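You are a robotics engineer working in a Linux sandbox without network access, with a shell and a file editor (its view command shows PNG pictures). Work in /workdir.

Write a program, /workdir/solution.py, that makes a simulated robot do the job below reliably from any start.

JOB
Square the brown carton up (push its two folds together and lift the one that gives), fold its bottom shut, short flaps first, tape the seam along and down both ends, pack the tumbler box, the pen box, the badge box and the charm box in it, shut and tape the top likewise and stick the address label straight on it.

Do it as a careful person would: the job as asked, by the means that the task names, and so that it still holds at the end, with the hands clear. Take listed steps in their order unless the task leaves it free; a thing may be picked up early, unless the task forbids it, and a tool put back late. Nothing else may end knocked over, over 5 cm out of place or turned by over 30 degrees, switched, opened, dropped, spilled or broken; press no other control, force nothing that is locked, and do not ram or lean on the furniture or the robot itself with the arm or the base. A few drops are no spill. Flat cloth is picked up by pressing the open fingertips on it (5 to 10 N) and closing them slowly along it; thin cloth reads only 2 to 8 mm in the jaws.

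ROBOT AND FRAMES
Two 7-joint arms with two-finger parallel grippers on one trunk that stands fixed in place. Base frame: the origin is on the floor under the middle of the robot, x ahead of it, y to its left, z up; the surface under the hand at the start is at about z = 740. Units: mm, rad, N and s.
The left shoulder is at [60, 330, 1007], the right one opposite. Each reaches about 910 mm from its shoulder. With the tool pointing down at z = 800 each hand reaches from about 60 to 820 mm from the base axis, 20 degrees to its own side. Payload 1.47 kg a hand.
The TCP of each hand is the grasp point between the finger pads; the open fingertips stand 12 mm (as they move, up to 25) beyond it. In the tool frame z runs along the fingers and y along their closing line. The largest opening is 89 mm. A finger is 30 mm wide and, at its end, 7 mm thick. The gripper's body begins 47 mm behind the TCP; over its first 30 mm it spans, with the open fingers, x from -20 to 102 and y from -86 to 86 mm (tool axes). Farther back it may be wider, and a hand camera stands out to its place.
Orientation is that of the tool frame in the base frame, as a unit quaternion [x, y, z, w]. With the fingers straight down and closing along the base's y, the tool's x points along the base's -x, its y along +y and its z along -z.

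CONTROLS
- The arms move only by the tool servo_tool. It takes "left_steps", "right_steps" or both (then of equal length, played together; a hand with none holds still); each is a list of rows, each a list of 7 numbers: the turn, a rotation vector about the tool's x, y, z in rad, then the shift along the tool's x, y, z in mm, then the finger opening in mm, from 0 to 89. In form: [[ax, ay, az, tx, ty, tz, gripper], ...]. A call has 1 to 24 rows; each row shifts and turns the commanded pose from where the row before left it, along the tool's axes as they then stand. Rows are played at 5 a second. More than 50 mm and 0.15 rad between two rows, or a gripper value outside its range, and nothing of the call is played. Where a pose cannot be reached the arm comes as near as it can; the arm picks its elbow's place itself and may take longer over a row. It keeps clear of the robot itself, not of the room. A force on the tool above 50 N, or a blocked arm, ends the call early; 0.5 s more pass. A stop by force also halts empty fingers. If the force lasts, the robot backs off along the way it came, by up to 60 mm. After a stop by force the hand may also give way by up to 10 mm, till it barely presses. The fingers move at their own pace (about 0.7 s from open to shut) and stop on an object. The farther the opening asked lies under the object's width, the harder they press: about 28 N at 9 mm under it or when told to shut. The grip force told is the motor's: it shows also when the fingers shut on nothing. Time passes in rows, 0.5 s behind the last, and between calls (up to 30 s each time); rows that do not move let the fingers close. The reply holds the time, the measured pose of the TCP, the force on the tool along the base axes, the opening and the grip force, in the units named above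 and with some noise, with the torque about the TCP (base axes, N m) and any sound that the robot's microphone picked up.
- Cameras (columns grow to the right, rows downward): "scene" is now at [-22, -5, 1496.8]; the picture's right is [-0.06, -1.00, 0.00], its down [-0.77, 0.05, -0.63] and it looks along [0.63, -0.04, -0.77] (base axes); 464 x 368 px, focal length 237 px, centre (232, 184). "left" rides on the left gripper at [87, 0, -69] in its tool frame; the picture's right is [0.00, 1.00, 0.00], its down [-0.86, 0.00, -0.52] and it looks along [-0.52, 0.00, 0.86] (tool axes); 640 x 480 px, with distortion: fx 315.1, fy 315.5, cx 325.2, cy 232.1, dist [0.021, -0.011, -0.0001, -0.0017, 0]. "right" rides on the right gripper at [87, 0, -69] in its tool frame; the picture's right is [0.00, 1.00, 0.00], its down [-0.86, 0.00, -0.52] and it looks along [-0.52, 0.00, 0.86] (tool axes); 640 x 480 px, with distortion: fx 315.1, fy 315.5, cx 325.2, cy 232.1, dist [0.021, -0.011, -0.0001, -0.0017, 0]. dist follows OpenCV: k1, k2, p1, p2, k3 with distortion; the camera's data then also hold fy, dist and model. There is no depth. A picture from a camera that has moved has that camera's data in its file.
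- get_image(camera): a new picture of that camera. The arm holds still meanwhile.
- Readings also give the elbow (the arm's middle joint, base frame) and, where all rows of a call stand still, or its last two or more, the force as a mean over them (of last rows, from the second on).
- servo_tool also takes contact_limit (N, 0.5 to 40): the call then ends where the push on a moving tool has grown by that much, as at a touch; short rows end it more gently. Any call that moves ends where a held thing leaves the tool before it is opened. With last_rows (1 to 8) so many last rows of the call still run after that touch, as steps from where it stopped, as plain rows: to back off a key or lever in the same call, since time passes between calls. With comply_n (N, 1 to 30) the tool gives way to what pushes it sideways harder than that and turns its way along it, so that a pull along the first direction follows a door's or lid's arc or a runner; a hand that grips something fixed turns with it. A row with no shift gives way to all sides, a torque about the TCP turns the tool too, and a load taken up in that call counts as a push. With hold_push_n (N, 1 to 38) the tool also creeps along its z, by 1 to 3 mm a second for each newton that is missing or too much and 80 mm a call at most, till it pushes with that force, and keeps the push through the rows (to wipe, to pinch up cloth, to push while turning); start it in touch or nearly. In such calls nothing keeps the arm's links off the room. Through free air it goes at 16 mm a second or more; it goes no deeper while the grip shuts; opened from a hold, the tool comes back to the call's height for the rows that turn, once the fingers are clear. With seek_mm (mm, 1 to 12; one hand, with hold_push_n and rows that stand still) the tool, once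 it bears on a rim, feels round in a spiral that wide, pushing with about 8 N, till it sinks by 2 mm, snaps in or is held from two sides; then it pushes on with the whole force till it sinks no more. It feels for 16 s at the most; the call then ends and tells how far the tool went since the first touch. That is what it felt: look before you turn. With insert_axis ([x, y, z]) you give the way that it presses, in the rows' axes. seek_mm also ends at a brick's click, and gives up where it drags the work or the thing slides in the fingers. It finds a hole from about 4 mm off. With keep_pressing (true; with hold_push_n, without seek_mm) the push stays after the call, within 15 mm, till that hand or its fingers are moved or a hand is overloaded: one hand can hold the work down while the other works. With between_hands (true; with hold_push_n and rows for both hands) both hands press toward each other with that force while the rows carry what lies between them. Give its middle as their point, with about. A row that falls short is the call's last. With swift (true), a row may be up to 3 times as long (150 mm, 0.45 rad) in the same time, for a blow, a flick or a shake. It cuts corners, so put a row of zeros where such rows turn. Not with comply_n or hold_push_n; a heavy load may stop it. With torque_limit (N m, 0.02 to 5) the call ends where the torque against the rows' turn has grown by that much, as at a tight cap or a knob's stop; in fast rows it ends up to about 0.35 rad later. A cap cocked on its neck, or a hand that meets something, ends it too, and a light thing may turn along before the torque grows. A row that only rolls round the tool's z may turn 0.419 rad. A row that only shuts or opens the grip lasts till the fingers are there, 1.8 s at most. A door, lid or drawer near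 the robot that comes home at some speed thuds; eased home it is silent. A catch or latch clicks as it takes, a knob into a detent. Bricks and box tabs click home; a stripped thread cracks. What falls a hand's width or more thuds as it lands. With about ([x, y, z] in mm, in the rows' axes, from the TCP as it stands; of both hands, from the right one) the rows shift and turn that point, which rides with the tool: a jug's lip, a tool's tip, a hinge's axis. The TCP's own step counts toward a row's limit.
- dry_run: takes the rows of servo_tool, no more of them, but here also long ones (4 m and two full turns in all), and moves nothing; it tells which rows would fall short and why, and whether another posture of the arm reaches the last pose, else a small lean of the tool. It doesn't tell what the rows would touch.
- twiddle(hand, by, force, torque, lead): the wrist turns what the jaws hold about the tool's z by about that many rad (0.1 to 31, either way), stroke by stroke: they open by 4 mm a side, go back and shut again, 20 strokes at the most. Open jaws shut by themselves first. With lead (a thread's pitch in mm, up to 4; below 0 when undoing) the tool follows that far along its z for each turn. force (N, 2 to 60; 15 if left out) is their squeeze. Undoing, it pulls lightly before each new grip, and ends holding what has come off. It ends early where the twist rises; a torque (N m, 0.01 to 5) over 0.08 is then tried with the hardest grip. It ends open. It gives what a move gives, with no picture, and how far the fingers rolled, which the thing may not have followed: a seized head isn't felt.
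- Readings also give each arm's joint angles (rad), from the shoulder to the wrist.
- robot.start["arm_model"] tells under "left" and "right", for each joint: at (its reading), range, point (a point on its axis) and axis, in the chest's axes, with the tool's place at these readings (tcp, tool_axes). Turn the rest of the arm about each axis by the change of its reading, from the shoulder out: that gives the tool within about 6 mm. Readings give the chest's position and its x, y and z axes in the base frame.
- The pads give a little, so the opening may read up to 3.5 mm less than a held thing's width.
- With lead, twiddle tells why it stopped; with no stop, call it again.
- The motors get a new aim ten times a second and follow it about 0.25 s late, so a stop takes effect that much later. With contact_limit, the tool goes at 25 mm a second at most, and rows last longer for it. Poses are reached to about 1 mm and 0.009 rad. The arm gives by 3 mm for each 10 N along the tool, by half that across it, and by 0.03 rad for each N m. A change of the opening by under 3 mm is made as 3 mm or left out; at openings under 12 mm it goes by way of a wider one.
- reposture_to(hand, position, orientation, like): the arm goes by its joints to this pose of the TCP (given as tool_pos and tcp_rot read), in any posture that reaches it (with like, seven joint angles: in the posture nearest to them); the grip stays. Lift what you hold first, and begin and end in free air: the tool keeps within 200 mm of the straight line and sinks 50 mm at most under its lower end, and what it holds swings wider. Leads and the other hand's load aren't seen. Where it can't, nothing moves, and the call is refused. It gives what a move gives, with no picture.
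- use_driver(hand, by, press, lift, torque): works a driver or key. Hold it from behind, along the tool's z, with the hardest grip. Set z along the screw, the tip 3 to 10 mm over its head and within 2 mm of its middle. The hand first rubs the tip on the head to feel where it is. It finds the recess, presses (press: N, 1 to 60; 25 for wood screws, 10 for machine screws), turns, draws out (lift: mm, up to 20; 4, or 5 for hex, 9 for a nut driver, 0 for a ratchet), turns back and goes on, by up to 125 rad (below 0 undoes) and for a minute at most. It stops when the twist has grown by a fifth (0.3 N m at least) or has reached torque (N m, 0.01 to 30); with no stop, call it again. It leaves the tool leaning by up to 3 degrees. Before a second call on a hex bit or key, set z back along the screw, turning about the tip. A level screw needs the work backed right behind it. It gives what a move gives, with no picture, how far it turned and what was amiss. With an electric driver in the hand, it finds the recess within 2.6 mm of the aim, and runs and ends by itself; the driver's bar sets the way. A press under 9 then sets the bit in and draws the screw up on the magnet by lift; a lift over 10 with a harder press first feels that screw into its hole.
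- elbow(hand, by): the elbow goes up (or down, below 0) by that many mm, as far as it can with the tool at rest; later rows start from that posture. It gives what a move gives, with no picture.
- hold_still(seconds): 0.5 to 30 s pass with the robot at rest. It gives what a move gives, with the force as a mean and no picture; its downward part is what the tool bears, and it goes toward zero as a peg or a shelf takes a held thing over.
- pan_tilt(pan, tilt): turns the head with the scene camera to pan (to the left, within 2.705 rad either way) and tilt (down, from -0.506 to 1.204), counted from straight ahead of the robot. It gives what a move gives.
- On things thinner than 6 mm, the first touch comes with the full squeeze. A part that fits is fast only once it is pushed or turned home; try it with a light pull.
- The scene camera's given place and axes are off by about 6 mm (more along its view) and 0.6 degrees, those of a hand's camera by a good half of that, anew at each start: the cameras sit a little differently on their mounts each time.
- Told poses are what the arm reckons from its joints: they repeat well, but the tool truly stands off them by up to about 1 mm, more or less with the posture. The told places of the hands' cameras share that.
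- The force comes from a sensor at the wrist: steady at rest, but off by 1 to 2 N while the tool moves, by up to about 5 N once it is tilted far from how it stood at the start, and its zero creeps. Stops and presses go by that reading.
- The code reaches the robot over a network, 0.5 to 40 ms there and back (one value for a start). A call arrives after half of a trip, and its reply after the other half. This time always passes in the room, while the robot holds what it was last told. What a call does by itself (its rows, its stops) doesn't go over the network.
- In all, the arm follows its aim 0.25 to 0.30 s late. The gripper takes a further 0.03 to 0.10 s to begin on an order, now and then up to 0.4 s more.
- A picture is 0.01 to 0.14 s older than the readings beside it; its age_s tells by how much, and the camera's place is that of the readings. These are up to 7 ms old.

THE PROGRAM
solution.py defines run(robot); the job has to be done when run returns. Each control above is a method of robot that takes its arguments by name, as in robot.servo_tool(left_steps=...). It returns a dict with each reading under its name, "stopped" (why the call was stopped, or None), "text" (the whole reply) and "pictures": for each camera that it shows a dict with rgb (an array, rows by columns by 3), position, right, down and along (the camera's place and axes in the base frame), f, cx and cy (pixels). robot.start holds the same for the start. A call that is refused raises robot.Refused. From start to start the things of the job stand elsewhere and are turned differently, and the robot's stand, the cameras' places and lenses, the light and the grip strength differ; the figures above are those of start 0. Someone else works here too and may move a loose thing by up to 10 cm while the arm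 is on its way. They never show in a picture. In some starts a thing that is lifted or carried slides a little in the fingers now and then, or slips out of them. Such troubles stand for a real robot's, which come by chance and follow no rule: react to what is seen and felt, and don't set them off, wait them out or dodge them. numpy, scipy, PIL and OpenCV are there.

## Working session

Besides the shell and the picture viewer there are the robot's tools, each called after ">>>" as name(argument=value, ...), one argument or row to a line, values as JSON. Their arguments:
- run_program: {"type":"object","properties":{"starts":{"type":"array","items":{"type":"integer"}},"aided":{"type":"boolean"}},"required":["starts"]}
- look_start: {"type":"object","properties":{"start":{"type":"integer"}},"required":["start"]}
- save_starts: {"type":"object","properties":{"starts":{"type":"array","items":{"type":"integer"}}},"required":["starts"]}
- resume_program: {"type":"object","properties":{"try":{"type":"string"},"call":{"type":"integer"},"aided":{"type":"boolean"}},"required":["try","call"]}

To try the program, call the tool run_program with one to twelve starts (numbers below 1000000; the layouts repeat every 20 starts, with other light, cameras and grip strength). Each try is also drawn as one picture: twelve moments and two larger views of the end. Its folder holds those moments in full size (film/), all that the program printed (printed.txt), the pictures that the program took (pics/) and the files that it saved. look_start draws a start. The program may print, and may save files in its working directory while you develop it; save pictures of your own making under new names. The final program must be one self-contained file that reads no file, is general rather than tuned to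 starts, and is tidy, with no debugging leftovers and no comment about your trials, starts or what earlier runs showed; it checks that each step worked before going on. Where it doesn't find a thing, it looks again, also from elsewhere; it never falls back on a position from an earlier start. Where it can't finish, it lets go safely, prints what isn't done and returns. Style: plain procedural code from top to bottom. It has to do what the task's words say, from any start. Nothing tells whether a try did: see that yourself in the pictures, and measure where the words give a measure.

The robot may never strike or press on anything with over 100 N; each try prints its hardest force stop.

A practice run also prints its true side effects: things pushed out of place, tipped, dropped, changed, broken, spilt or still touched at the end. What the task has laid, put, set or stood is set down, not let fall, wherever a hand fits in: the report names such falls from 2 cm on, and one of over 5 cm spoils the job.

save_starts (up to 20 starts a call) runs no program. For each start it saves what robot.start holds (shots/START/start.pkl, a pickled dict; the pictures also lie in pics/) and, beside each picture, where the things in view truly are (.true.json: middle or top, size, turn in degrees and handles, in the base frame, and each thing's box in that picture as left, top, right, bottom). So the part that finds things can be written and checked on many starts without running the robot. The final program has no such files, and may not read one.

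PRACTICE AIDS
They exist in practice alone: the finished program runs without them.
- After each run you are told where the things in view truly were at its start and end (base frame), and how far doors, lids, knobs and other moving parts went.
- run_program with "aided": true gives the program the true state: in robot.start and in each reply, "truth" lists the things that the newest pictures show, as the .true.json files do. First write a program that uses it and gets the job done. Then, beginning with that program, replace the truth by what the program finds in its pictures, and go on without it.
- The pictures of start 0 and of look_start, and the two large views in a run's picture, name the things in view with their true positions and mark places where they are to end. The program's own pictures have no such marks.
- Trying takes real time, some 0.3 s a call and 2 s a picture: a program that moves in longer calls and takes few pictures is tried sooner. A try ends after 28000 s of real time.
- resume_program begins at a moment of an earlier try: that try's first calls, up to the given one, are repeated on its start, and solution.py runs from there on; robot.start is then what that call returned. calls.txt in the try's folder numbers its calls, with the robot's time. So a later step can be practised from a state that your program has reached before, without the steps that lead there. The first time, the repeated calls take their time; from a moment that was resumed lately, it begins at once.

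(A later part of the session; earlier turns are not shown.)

View /workdir/tmp/a.png

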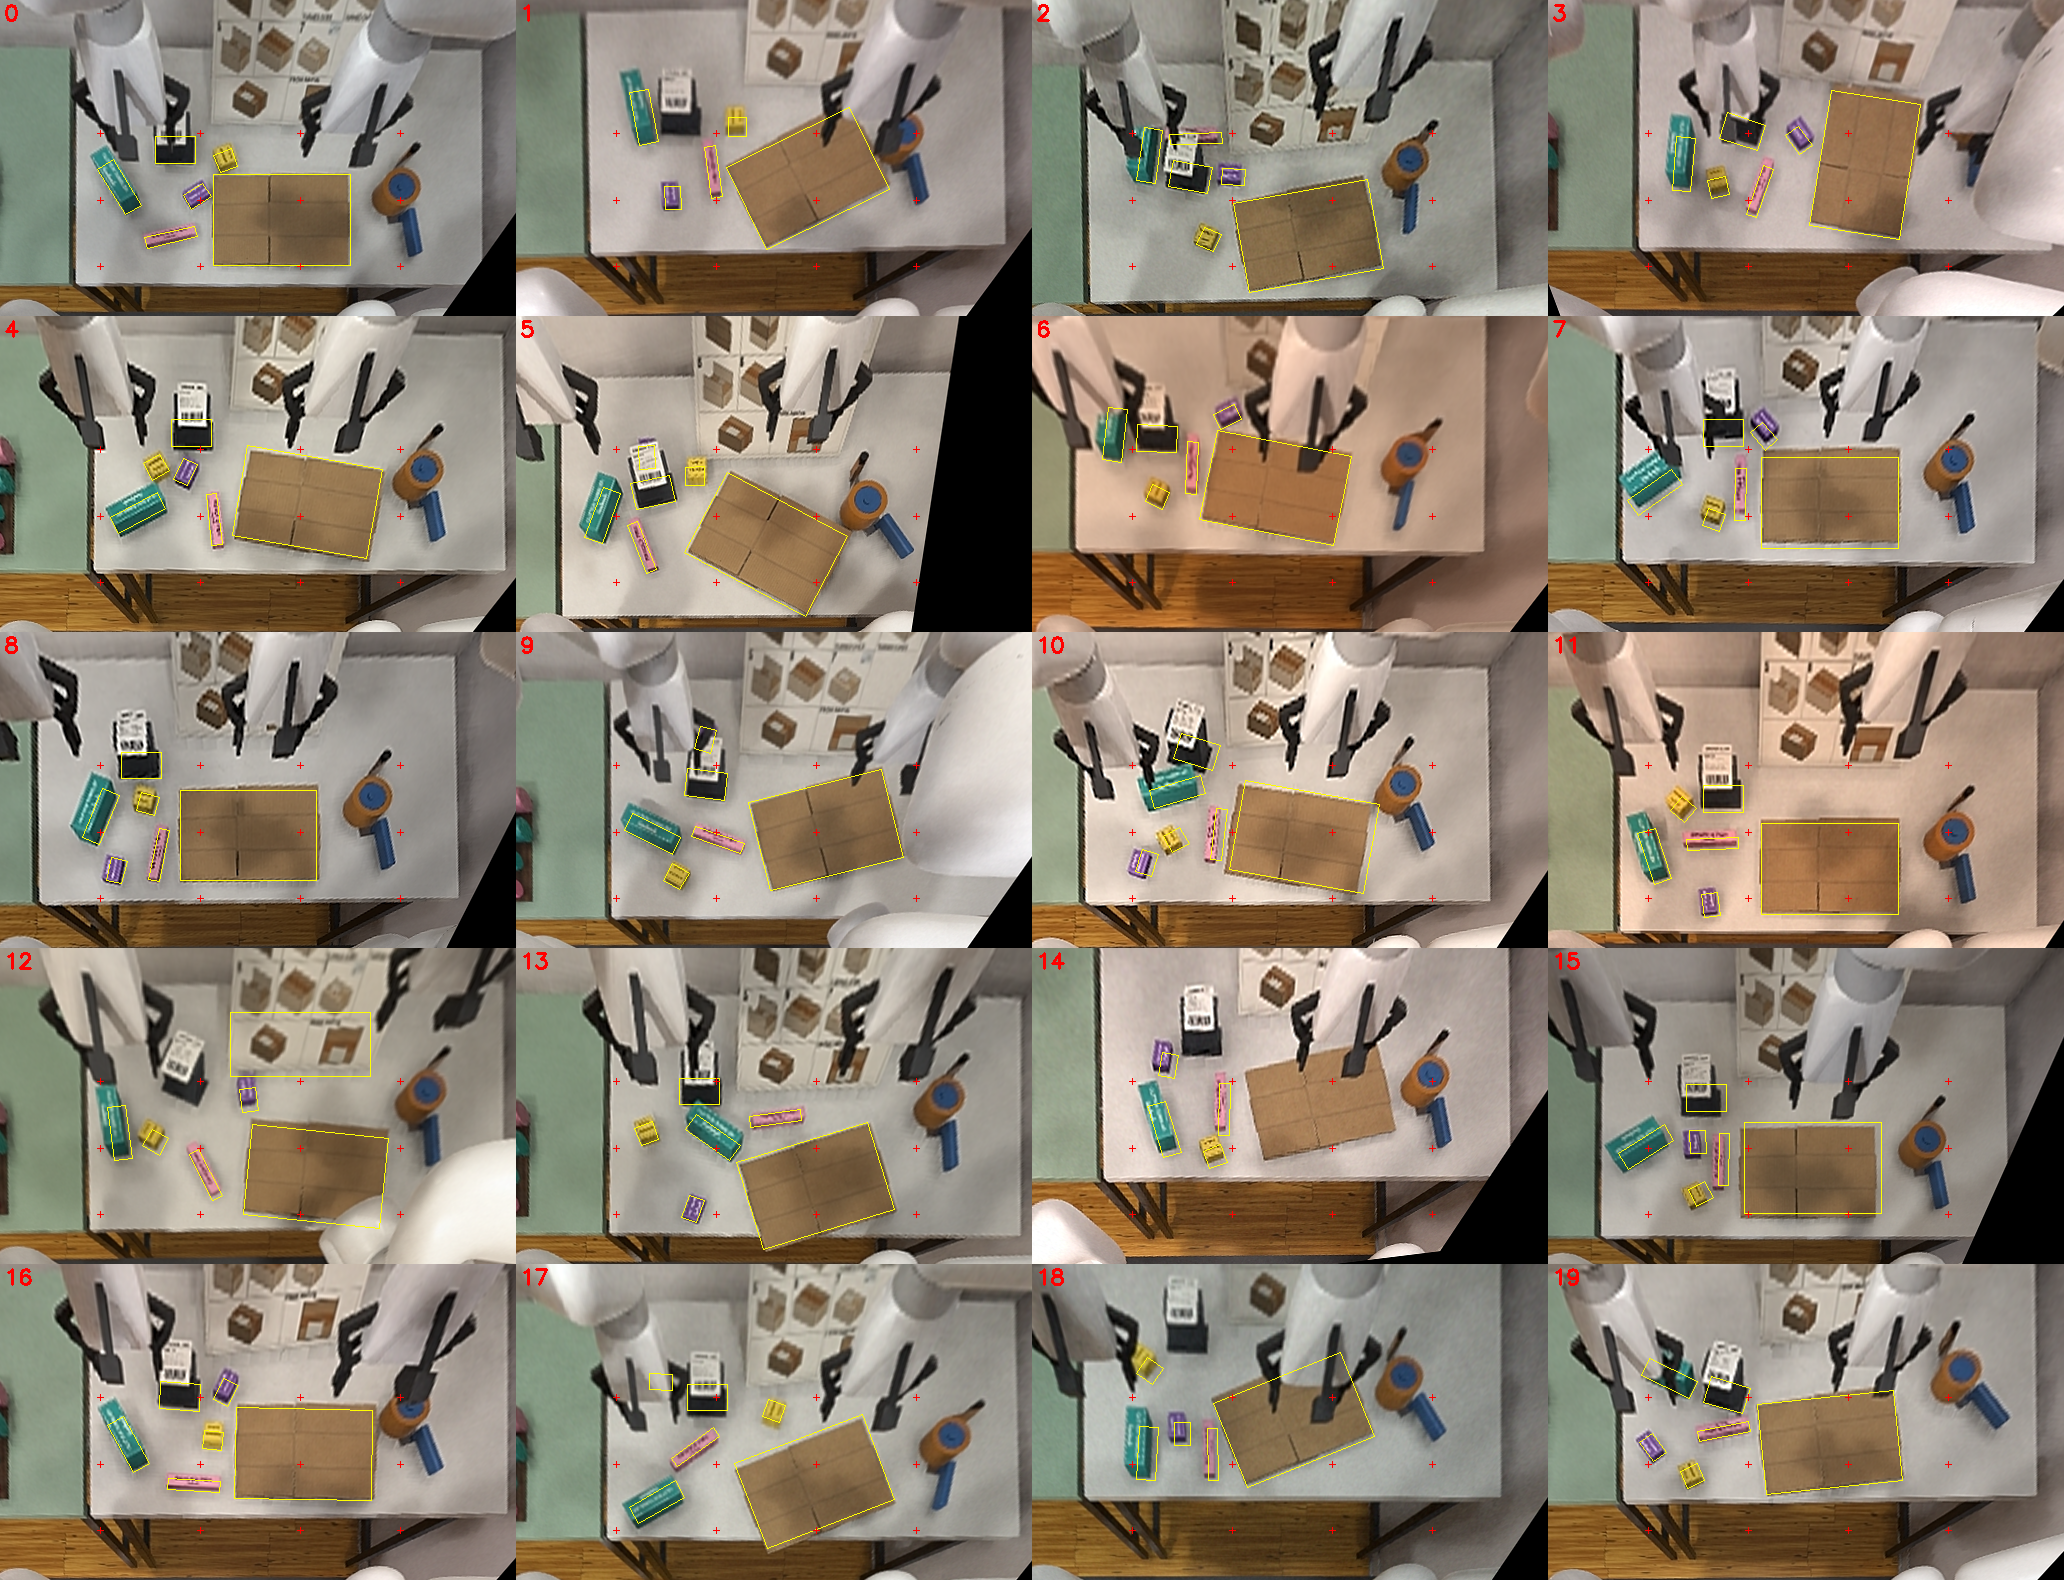

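```bash
cd /workdir/runs; for r in 018 019 020 021; do echo "## $r"; cut -c1-210 ${r}_start0/printed.txt | grep -v '^   T' | head -70; ls ${r}_start0 | tr '\n' ' '; done
```

```text
## 018
[begin] t=141.0 l [ 485.5  -57.2 1044.7] F[ 0.  -0.1  0.2] w50 | r [ 485.7 -423.1 1045.4] F[-0.3  0.  -0.2] w50 
   reach right score 0.48 [0.6, -0.04, -0.4, 1.78, -0.01, 1.4, 0.2] [0.614, -0.04, -0.417, 1.78, -0.012, 1.395, 0.199] t 146.2
   reach left score 0.39 [0.83, 0.06, 0.02, 1.74, 0.36, 1.01, 0.71] [0.724, 0.058, 0.127, 1.745, 0.346, 1.009, 0.716] t 150.0
[over] t=151.1 l [ 397.9 -140.  1049.8] F[ 0.1 -0.4  0.1] w0 | r [ 520.1 -240.7  986.3] F[-0.4  0.   0. ] w89 
[hold] t=153.3 l [ 397.7 -140.1 1050.1] F[-0.1 -0.3  0.1] w0 | r [ 520.6 -240.7  931.4] F[-1.1  0.   3.2] w89 
[long 0] t=154.2 l [ 398.2 -139.9 1036.6] F[-0.1  0.4  2.7] w0 | r [ 520.6 -240.8  931.4] F[-0.7  0.   3.2] w89 
[long 3] t=155.0 l [ 402.3 -139.8 1036.2] F[-1.1  1.4  5.4] w0 | r [ 520.8 -240.8  931.5] F[-0.2 -0.1  2.8] w89 
[long 8] t=155.7 l [ 409.6 -139.8 1035. ] F[-2.1  2.3  7. ] w0 | r [ 521.  -240.8  931.6] F[ 0.7 -0.1  2.7] w89 
[long 14] t=156.7 l [ 417.5 -141.2 1033.8] F[-3.2  2.1  7.3] w0 | r [ 521.2 -240.9  931.6] F[ 1.2 -0.3  2.6] w89 
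[long 20] t=157.6 l [ 425.7 -141.6 1032.1] F[-3.6  1.5  7.6] w0 | r [ 521.2 -240.9  931.6] F[ 1.1 -0.3  2.8] w89 
[long 30] t=158.6 l [ 439.3 -141.9 1027.2] F[-2.8 -0.1  6.1] w0 | r [ 521.1 -240.9  931.6] F[ 0.6 -0.4  3.2] w89 
[long 45] t=159.7 l [ 458.  -142.1 1015.2] F[-1.6 -1.   5.3] w0 | r [ 520.9 -240.9  931.5] F[ 0.7 -0.3  3. ] w89 
[long 60] t=160.9 l [ 472.7 -142.4  998.3] F[-0.2 -2.6  5.1] w0 | r [ 520.4 -240.9  931.4] F[-0.6 -0.4  3.4] w89 
[long 75] t=162.1 l [ 482.1 -142.1  977.2] F[ 0.2 -0.9  4.3] w0 | r [ 520.1 -240.8  931.2] F[-0.8 -0.3  3.4] w89 
[long 90] t=163.2 l [ 485.7 -142.1  955.2] F[ 1.2 -1.4  3.5] w0 | r [ 519.9 -240.9  930.8] F[-1.3 -0.3  3.2] w89 
   J [0.724, 0.354, 0.03, 1.737, 0.475, 0.775, 0.447] [0.588, 0.038, -0.398, 2.108, 0.012, 0.998, 0.182]
[up] t=165.2 l [ 485.2 -142.   954.7] F[ 0.5 -1.   3.7] w0 | r [ 520.1 -240.6 1051.8] F[-0.2  0.1 -0.3] w89 
[out] t=166.7 l [ 484.9 -142.   954.5] F[ 0.1 -0.7  3.2] w0 | r [ 574.5 -286.  1060.5] F[-0.2 -0.1  0.1] w0 
   J [0.724, 0.356, 0.03, 1.737, 0.475, 0.777, 0.447] [0.435, 0.138, -0.478, 1.634, 0.267, 1.401, -0.087]
[released] t=170.5 l [ 453.1 -141.  1065. ] F[ 0.  -0.5  0.1] w0 | r [ 574.5 -286.1 1060.3] F[-0.1 -0.1  0. ] w0 
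[long 0] t=172.0 l [ 452.8 -141.2 1064.6] F[ 0.  -0.4  0.1] w0 | r [ 574.2 -286.2 1037.1] F[-0.5 -0.1  3.5] w0 
[long 3] t=172.7 l [ 452.8 -141.1 1064.7] F[ 0.1 -0.4  0.2] w0 | r [ 571.  -286.4 1037. ] F[ 0.6 -0.5  7.1] w0 
[long 8] t=173.5 l [ 452.8 -141.1 1064.7] F[ 0.1 -0.4  0. ] w0 | r [ 564.1 -286.6 1036.5] F[ 1.2 -0.4  9.2] w0 
[long 14] t=174.4 l [ 452.7 -141.1 1064.7] F[ 0.  -0.5  0.1] w0 | r [ 555.7 -286.4 1035.5] F[ 1.8 -0.2  9.3] w0 
[long 20] t=175.4 l [ 452.8 -141.1 1064.7] F[ 0.  -0.3  0.2] w0 | r [ 547.2 -286.  1034.1] F[ 2.   0.  11.2] w0 
[long 30] t=176.3 l [ 452.8 -141.1 1064.7] F[ 0.1 -0.4  0.2] w0 | r [ 533.2 -286.  1029.4] F[ 0.9 -0.5 10.3] w0 
[long 45] t=177.5 l [ 452.8 -141.1 1064.7] F[ 0.1 -0.5  0.1] w0 | r [ 514.4 -286.2 1015. ] F[-0.1 -0.4  6.4] w0 
[long 60] t=178.7 l [ 452.8 -141.2 1064.7] F[ 0.1 -0.4  0. ] w0 | r [ 500.  -286.1  997.3] F[ 0.  -0.1  4.7] w0 
[long 75] t=179.8 l [ 452.8 -141.2 1064.7] F[ 0.2 -0.5  0.1] w0 | r [ 490.5 -286.1  976.6] F[-0.8  0.   4.1] w0 
[long 90] t=181.0 l [ 452.8 -141.1 1064.7] F[ 0.  -0.4  0.1] w0 | r [ 487.3 -285.8  954.8] F[ 0.  -0.1  3.6] w0 
   J [0.747, 0.204, 0.028, 1.637, 0.386, 1.0, 0.607] [0.452, -0.134, -0.428, 2.224, 0.166, 1.04, -0.056]
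[held] t=187.5 l [ 452.8 -141.1 1064.6] F[ 0.  -0.3  0.1] w0 | r [ 487.3 -285.8  954.4] F[ 0.3 -0.1  2.9] w0 
[released] t=191.5 l [ 452.9 -141.2 1064.6] F[ 0.1 -0.2  0.1] w0 | r [ 518.8 -285.3 1074.5] F[-0.2 -0.4 -0.5] w0 
[bridge] t=196.0 l [ 486.5 -167.2 1032.5] F[ 0.3 -0.1  0.5] w76 | r [ 519.1 -485.3 1114.7] F[-0.1 -0.1 -0.3] w0 
   J [0.572, 0.344, 0.223, 1.574, 0.38, 0.888, -0.995] [0.162, 0.129, -0.641, 1.485, 0.253, 1.646, -0.471]
[bridge 975] t=197.5 l [ 486.  -167.4  997.1] F[ 0.1 -0.6 -0.1] w76 | r [ 519.2 -485.4 1114.7] F[-0.2 -0.2 -0.4] w0 
[bridge 955] t=198.7 l [ 486.5 -167.9  981.3] F[0.1 0.  4.3] w76 | r [ 519.1 -485.3 1114.7] F[-0.1 -0.2 -0.3] w0 
[bridge 940] t=199.8 l [ 487.  -168.7  968.3] F[-0.2 -0.9  7. ] w77 | r [ 519.  -485.3 1114.8] F[-0.2 -0.1 -0.3] w0 
[bridge 932] t=200.8 l [ 486.6 -168.8  961.5] F[ 0.3 -1.   7.2] w77 | r [ 519.  -485.3 1114.8] F[-0.1 -0.2 -0.4] w0 
[bridge 928] t=201.6 l [ 486.9 -169.2  957.5] F[ 0.  -0.8  8.4] w78 | r [ 519.  -485.3 1114.8] F[-0.2 -0.2 -0.3] w0 
[bridge 925] t=202.3 l [ 487.1 -168.9  955.5] F[ 0.1 -1.9  8.8] w78 | r [ 519.  -485.3 1114.8] F[-0.2 -0.3 -0.3] w0 
[bridge 922] t=203.1 l [ 487.  -169.3  952.7] F[ 0.1 -1.6  9.4] w78 | r [ 519.  -485.3 1114.8] F[-0.2 -0.3 -0.3] w0 
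calls.txt film film.png l3.json l3.png pics printed.txt s1.json s1.png s2.json s2.png s3.json s3.png solution.py ## 019
[begin] t=203.1 l [ 487.1 -169.2  952.8] F[ 0.1 -1.6  9.4] w78 | r [ 519.  -485.  1114.8] F[-0.2 -0.3 -0.3] w0 
[lean] t=205.0 l [ 487.6 -160.8  948.8] F[ 0.2 -1.7 15.7] w78 | r [ 518.8 -485.  1114.8] F[-0.3 -0.1 -0.3] w0 
   reach right [0.69, -0.61, -1.47, 2.46, -0.35, 0.47, -0.74] [0.686, -0.595, -1.473, 2.457, -0.333, 0.471, -0.752] t 207.2
[down] t=210.0 l [ 488.  -160.7  948.8] F[ 0.  -2.2 15.4] w78 | r [ 432.5 -615.6  772.6] F[-0.6 -0.3 -0.2] w50 
[grip] t=211.3 l [ 488.  -160.7  948.8] F[-0.7 -1.2 15.9] w78 | r [ 432.1 -615.7  772.9] F[ 0.1 -0.4 -0.4] w22 
22.1 27.9
[turned] t=218.8 l [ 487.8 -160.6  948.9] F[ 0.3 -1.9 15.5] w78 | r [ 485.7 -489.6 1177.3] F[-0.9 -0.6 -4.5] w22 
   J [0.239, 0.401, 0.546, 1.902, 1.218, 0.529, -1.881] [0.717, -1.145, -0.841, 2.44, -1.169, 0.661, -2.805]
{'name': 'blue tape gun', 'centre': [489.0, -513.0, 1135.0], 'size': [307.0, 125.0, 58.0], 'yaw': -89.0, 'tilt': 90, 'foot_top_z': [974.0, 1296.0], 'handles': [[489.0, -483.0, 1225.0]], 'at': 218.8} [0.14, -0.1
[near] t=220.8 l [ 487.8 -160.6  948.9] F[ 0.1 -1.9 15.6] w78 | r [ 483.8 -409.8 1072.5] F[-0.7 -0.7 -4.5] w22 
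   J [0.239, 0.401, 0.546, 1.902, 1.218, 0.529, -1.881] [0.632, -1.012, -0.904, 2.7, -1.574, 0.407, -2.33]
[still] t=221.8 l [ 487.8 -160.6  948.9] F[ 0.1 -1.9 15.7] w78 | r [ 484.1 -410.1 1072.7] F[-0.9 -0.7 -4.3] w22 
[0.16, -0.07, 0.1]
{'name': 'blue tape gun', 'centre': [488.0, -432.0, 1030.0], 'size': [307.0, 125.0, 58.0], 'yaw': -86.0, 'tilt': 90, 'foot_top_z': [870.0, 1189.0], 'handles': [[488.0, -405.0, 1121.0]], 'at': 221.8}
[in -145] t=222.7 l [ 487.8 -160.6  948.8] F[ 0.3 -2.2 15.4] w78 | r [ 484.9 -400.6 1072.4] F[-0.9 -0.7 -4.2] w22 
[0.18, -0.07, 0.1] 
[in -140] t=223.6 l [ 487.8 -160.6  948.9] F[ 0.2 -2.  15.7] w78 | r [ 484.5 -395.  1073. ] F[-0.8 -0.7 -4.4] w22 
[0.16, -0.09, 0.08] 
[in -136] t=224.3 l [ 487.8 -160.6  948.8] F[ 0.3 -1.8 15.7] w78 | r [ 484.5 -391.4 1072.6] F[-0.7 -0.7 -4.4] w22 
[0.17, -0.08, 0.11] 
[in -132] t=225.1 l [ 487.8 -160.6  948.8] F[ 0.1 -1.9 15.6] w78 | r [ 485.  -387.6 1072.6] F[-0.8 -1.6 -4.2] w22 
[-0.01, -0.08, 0.09] 
[in -128] t=225.8 l [ 487.8 -160.6  948.8] F[ 0.2 -1.9 15.6] w78 | r [ 484.4 -384.6 1073. ] F[-0.9 -4.4 -4.1] w22 
[-0.49, -0.08, 0.04] 
[up -35] t=226.8 l [ 487.8 -160.5  948.8] F[ 0.1 -1.6 15.8] w78 | r [ 484.6 -385.  1082.5] F[-1.  -3.7 -4.6] w22 
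[-0.41, -0.05, 0.03] 
[up -20] t=227.9 l [ 487.8 -160.3  948.9] F[-0.2 -1.2 15.8] w78 | r [ 484.2 -384.5 1096.6] F[-0.8 -4.1 -4.4] w22 
[-0.51, -0.09, 0.0] 
[up -5] t=229.1 l [ 487.9 -160.1  948.8] F[-0.5 -0.5 16.2] w78 | r [ 484.5 -384.  1111.8] F[-1.1 -4.3 -4.6] w22 
[-0.5, -0.02, 0.04] 
[over -126] t=230.1 l [ 487.9 -160.6  948.7] F[ 0.4 -1.9 15.7] w78 | r [ 484.8 -381.7 1121.7] F[-0.9 -3.3 -2.1] w22 
[-0.29, -0.02, 0.13] heard: rip
[over -120] t=231.1 l [ 487.9 -160.5  948.7] F[ 0.6 -2.1 15.6] w78 | r [ 484.8 -376.5 1124.7] F[-1.4 -4.1 -1.5] w22 
[-0.42, 0.06, 0.15] 
[over -110] t=232.0 l [ 487.9 -160.5  948.7] F[ 0.2 -1.6 16. ] w78 | r [ 484.9 -368.2 1126.5] F[-0.6 -7.9  0.8] w22 
[-1.16, -0.05, 0.15] 
[over -95] t=233.2 l [ 487.8 -160.5  948.7] F[ 0.5 -2.1 15.8] w78 | r [ 484.3 -349.9 1129.6] F[-0.8 -2.1  6.2] w22 
[0.06, 0.06, 0.13] heard: rip
[over -75] t=234.5 l [ 487.8 -160.5  948.7] F[ 0.4 -2.  15.8] w78 | r [ 484.6 -329.4 1129.6] F[-1.4 -1.6  4.7] w22 
[0.08, 0.1, 0.09] heard: rip
['brown carton', 'tumbler box', 'inside', 'pen box', 'badge box', 'charm box', 'address label', 'left bottom flap', 'back bottom flap', 'front bottom flap', 'left wall', 'back wall', 'right bottom flap', 'left 
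calls.txt film film.png l0.json l0.png l1.json l1.png l2.json l2.png l3.json l3.png l4.json l4.png pics printed.txt r0.json r0.png r1.json r1.png s1.json s1.png s2.json s2.png s4.json s4.png solution.py ## 020
[begin] t=234.5 l [ 487.8 -160.5  948.7] F[ 0.4 -2.  15.8] w78 | r [ 484.5 -329.1 1129.8] F[-1.4 -1.6  4.7] w22 
[s -50 dz 6 a 84] t=235.9 l [ 487.8 -160.5  948.7] F[ 0.4 -2.1 15.7] w78 | r [ 484.2 -304.4 1129.8] F[-0.5 -1.8  4.6] w22 
      [0.07, -0.01, 0.12] heard: rip
[s -25 dz 6 a 84] t=237.2 l [ 487.8 -160.5  948.7] F[ 0.4 -2.  15.7] w78 | r [ 484.4 -278.9 1129.8] F[-1.1 -2.1  6.7] w22 
      [0.05, 0.03, 0.11] heard: rip
[s 0 dz 6 a 84] t=238.6 l [ 487.8 -160.5  948.7] F[ 0.2 -2.  15.7] w78 | r [ 484.8 -254.2 1129.8] F[-0.7 -1.8  6. ] w22 
      [0.08, 0.02, 0.12] heard: rip
   short left [ -1.5 -42.4 -34.3] 1.1 [0.211, 0.349, 0.534, 1.943, 1.204, 0.572, -1.855] 83]
stopped in row 4 (left hand): the held thing left the tool; the commanded pose is now the measured one
[left off] t=240.4 l [ 486.3 -142.9  954.4] F[-0.2 -0.1  0.2] w76 | r [ 485.1 -253.7 1129.7] F[-0.9 -0.7 -2.8] w22 stopped in row 4 (left hand): the held thing left the tool; the commanded pose is now the measu
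[left away] t=245.2 l [ 592.9  123.5 1010.2] F[-0.4  0.3  0. ] w76 | r [ 485.4 -254.1 1129.6] F[-1.  -1.  -4.1] w22 
   J [0.023, 0.506, 0.038, 1.408, 0.787, 1.595, 1.103] [0.764, -0.833, -0.435, 2.608, -1.335, 0.613, -2.021]
   short right [0.4 1.3 5.9] 0.5 [0.801, -0.654, -0.234, 2.517, -1.311, 0.766, -1.962] 83]
[s 30 dz 6 a 74] t=247.4 l [ 593.2  123.9 1010.5] F[-0.3  0.1  0.4] w76 | r [ 485.1 -190.4 1129.4] F[-1.  -0.9 -2.1] w22 
      [0.13, -0.09, 0.11] 
   short right [-0.6  0.8  5.6] 0.4 [0.836, -0.456, -0.073, 2.393, -1.29, 0.932, -1.948] 83]
heard: rip
[s 60 dz 6 a 64] t=249.7 l [ 593.2  124.  1010.5] F[-0.2  0.   0.4] w76 | r [ 484.1 -128.3 1122.9] F[-1.2 -0.5 -0.6] w22 
      [0.11, -0.06, 0.12] heard: rip
   short right [-0.7  1.1  6.1] 0.5 [0.867, -0.232, 0.056, 2.234, -1.286, 1.115, -1.962] 83]
heard: rip, rip
[s 90 dz 6 a 54] t=251.8 l [ 593.1  123.9 1010.5] F[-0.3  0.2  0.2] w76 | r [ 484.   -67.1 1111.6] F[-1.2 -0.9 -1.6] w22 
      [0.06, -0.03, 0.12] heard: rip, rip
   short right [-0.9  0.9  6.2] 0.6 [0.902, -0.033, 0.136, 2.093, -1.316, 1.279, -2.012] 83]
[s 110 dz 6 a 44] t=253.8 l [ 593.2  123.8 1010.5] F[-0.2  0.   0.3] w76 | r [ 483.8  -18.9 1094.7] F[-1.  -0.9 -2.4] w22 
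      [0.05, -0.07, 0.14] 
[s 122 dz 6 a 40] t=255.0 l [ 593.2  123.8 1010.5] F[-0.2  0.1  0.2] w76 | r [ 483.6    3.9 1086.4] F[-0.7 -0.8 -3.9] w22 
      [0.3, -0.01, 0.15] 
[s 128 dz 5 a 40] t=256.0 l [ 593.2  123.9 1010.5] F[-0.2  0.1  0.3] w76 | r [ 483.9    9.2 1085.4] F[-0.7 -0.8 -4. ] w22 
      [0.3, -0.04, 0.13] 
[s 132 dz 0 a 40] t=256.9 l [ 593.2  123.9 1010.4] F[-0.2  0.1  0.3] w76 | r [ 483.6   13.8 1081. ] F[-0.8 -0.8 -4.2] w22 
      [0.29, -0.05, 0.14] 
[s 134 dz -6 a 40] t=257.9 l [ 593.2  123.9 1010.5] F[-0.3  0.1  0.3] w76 | r [ 483.3   15.7 1073.9] F[-0.9 -0.9 -4. ] w22 
      [0.3, -0.01, 0.15] 
[s 134 dz -15 a 40] t=258.9 l [ 593.2  123.9 1010.4] F[-0.3  0.1  0.3] w76 | r [ 483.6   16.  1065.5] F[-0.8 -0.5 -4. ] w22 
      [0.33, -0.03, 0.13] 
[s 134 dz -30 a 40] t=260.0 l [ 593.2  123.9 1010.4] F[-0.3  0.   0.3] w76 | r [ 483.5   15.1 1051. ] F[-0.8 -0.3 -4. ] w22 
      [0.36, -0.03, 0.12] 
[s 134 dz -45 a 40] t=261.2 l [ 593.2  123.9 1010.4] F[-0.2  0.   0.3] w76 | r [ 483.4   15.2 1035.6] F[-0.8 -0.4 -3.9] w22 
      [0.35, 0.0, 0.13] 
[s 134 dz -45 a 46] t=262.4 l [ 593.3  123.9 1010.4] F[-0.4  0.2  0.3] w76 | r [ 483.3   -0.6 1047. ] F[-0.4 -0.6 -4. ] w22 
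      [0.28, 0.0, 0.07] 
[s 134 dz -45 a 52] t=263.6 l [ 593.2  123.9 1010.4] F[-0.3  0.2  0.1] w76 | r [ 483.5  -18.  1058.2] F[-0.8 -0.1 -3.9] w22 
      [0.32, -0.03, 0.09] 
[s 134 dz -45 a 58] t=264.9 l [ 593.3  123.9 1010.4] F[-0.2  0.1  0.3] w76 | r [ 483.6  -35.  1065.9] F[-1.1 -0.3 -4.5] w22 
      [0.24, -0.06, 0.08] 
[s 134 dz -45 a 64] t=266.1 l [ 593.3  123.9 1010.4] F[-0.2  0.   0.1] w76 | r [ 484.4  -54.9 1072.8] F[-0.9 -0.6 -4.2] w22 
      [0.23, -0.06, 0.09] 
[s 140 dz -45 a 64] t=267.1 l [ 593.2  123.9 1010.4] F[-0.4 -0.1  0. ] w76 | r [ 484.1  -48.  1072.5] F[-0.8 -0.7 -4.1] w22 
      [0.24, -0.05, 0.11] 
[s 150 dz -45 a 64] t=268.1 l [ 593.2  123.9 1010.4] F[-0.2  0.   0.2] w76 | r [ 483.8  -38.1 1072.7] F[-0.6 -0.8 -4.2] w22 
      [0.25, -0.04, 0.12] 
[s 170 dz -45 a 64] t=269.6 l [ 593.2  123.9 1010.4] F[-0.2  0.1  0.1] w76 | r [ 483.3  -18.2 1073.1] F[-0.7 -0.7 -3.9] w22 
      [0.26, -0.02, 0.12] 
calls.txt film film.png l0.json l0.png l1.json l1.png l2.json l2.png l3.json l3.png l4.json l4.png l5.json l5.png l6.json l6.png pics printed.txt s3.json s3.png s4.json s4.png s5.json s5.png s6.json s6.png solution.py ## 021
[begin] t=225.8 l [ 487.9 -160.6  948.7] F[ 0.2 -1.9 15.6] w78 | r [ 484.4 -384.5 1073.1] F[-0.9 -4.4 -4.1] w22 
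s -125 dz -45 a 84 [-1.5 -5.6 -3.8] [-0.4 -1.  16.1] [-0.75, 0.04, 0.03] heard: rip
s -122 dz -45 a 84 [-0.9 -6.6 -3.6] [-0.4 -0.9 16. ] [-0.9, -0.05, 0.07] 
s -119 dz -45 a 84 [-0.9 -7.6 -3.7] [-0.7 -0.1 16.4] [-1.08, -0.04, 0.05] 
s -120 dz -35 a 84 [-0.7 -6.2 -4.8] [-0.9  0.9 16.7] [-0.94, -0.15, -0.02] heard: rip
s -120 dz -25 a 84 [-1.1 -6.5 -4.7] [-0.8  1.2 16.7] [-0.95, -0.02, -0.03] 
s -120 dz -15 a 84 [-1.  -6.6 -4.5] [-0.3  1.1 16.5] [-0.9, -0.11, 0.07] heard: rip
s -120 dz -8 a 84 [-1.2 -6.6 -4.6] [-0.6  1.4 16.7] [-0.91, 0.02, 0.04] 
s -120 dz -25 a 84 [-0.9 -6.5 -3.9] [-0.4  0.4 16.6] [-0.93, -0.06, 0.02] heard: rip
s -120 dz -40 a 84 [-1.  -6.4 -3.5] [ 0.  -0.4 16.2] [-0.92, -0.06, 0.0] heard: rip
s -120 dz -55 a 84 [-0.5 -6.8 -3.8] [ 0.  -0.6 16.2] [-0.99, -0.1, 0.02] 
s -120 dz -65 a 84 [-0.7 -6.5 -3.6] [ 0.3 -1.3 16. ] [-0.94, -0.12, 0.07] 
s -170 dz -20 a 84 [-0.9 -0.8 -4.3] [ 0.9 -2.2 15.6] [0.16, -0.08, 0.1] 
s -170 dz 60 a 84 [-1.  -0.8 -4.3] [ 0.3 -1.8 15.9] [0.17, -0.08, 0.1] heard: snap
s -60 dz 60 a 84 [-0.6 -1.  -4.1] [ 0.3 -1.8 15.9] [0.17, -0.04, 0.13] 
s -60 dz 20 a 84 [-0.8 -0.6 -4. ] [ 0.5 -1.7 15.9] [0.16, -0.04, 0.08] 
s -60 dz 12 a 84 [-0.7 -0.7 -1.6] [ 0.3 -1.8 15.8] [0.18, -0.02, 0.08] 
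s -60 dz 9 a 84 [-0.8 -1.1  3.3] [ 0.5 -1.8 15.7] [0.18, 0.03, 0.09] heard: rip
s -60 dz 6 a 84 [-0.6 -1.3  6.8] [ 0.7 -2.1 15.7] [0.18, 0.03, 0.1] 
s -40 dz 6 a 84 [-0.5 -2.1  8.4] [ 0.3 -1.8 15.8] [0.0, 0.01, 0.1] heard: rip
s -20 dz 6 a 84 [-0.5 -2.4  8.9] [ 0.5 -2.1 15.6] [0.01, 0.04, 0.11] heard: rip
s -20 dz 40 a 84 [-0.8 -0.7 -4.3] [ 0.2 -1.5 15.9] [0.17, -0.09, 0.09] 
s -60 dz 140 a 84 [-0.9 -0.7 -4.5] [ 0.1 -1.7 15.9] [0.15, -0.1, 0.09] heard: snap
[back] t=261.2 l [ 487.8 -160.3  948.6] F[-0.1 -1.6 16. ] w78 | r [ 431.3 -613.6  811.4] F[-0.6  0.  -4.4] w22 

[down] t=262.9 l [ 487.8 -160.3  948.6] F[ 0.1 -1.5 15.9] w78 | r [ 431.4 -615.5  774.1] F[-0.5 -0.4 -4.1] w22 
[open] t=264.2 l [ 487.8 -160.3  948.6] F[ 0.2 -1.7 15.8] w78 | r [ 433.1 -615.9  773.6] F[-0.6 -0.3 -0.1] w50 
[up] t=266.1 l [ 487.9 -160.3  948.6] F[ 0.  -1.2 15.9] w78 | r [ 432.8 -615.1  901.2] F[-0.5 -0.4  0. ] w89 
   reach right [0.4, -0.17, -0.92, 2.14, 0.41, 1.25, 1.2] [0.358, -0.166, -0.881, 2.143, 0.422, 1.253, 1.192] t 269.2
   short left [ -1.9   1.6 -10. ] 0.8 [0.241, 0.391, 0.539, 1.906, 1.196, 0.539, -1.848] 83]
stopped in row 2 (left hand): the held thing left the tool; the commanded pose is now the measured one
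[] t=270.8 l [ 486.  -158.7  950.6] F[-0.9 -0.3  1.8] w76 | r [ 459.4 -453.8  990.7] F[-0.4 -0.4 -0.2] w89 stopped in row 2 (left hand): the held thing left the tool; the commanded pose is now the measured one
calls.txt film film.png l0.json l0.png l1.json l1.png l2.json l2.png l3.json l3.png pics printed.txt r0.json r0.png r1.json r1.png s1.json s1.png solution.py 
```

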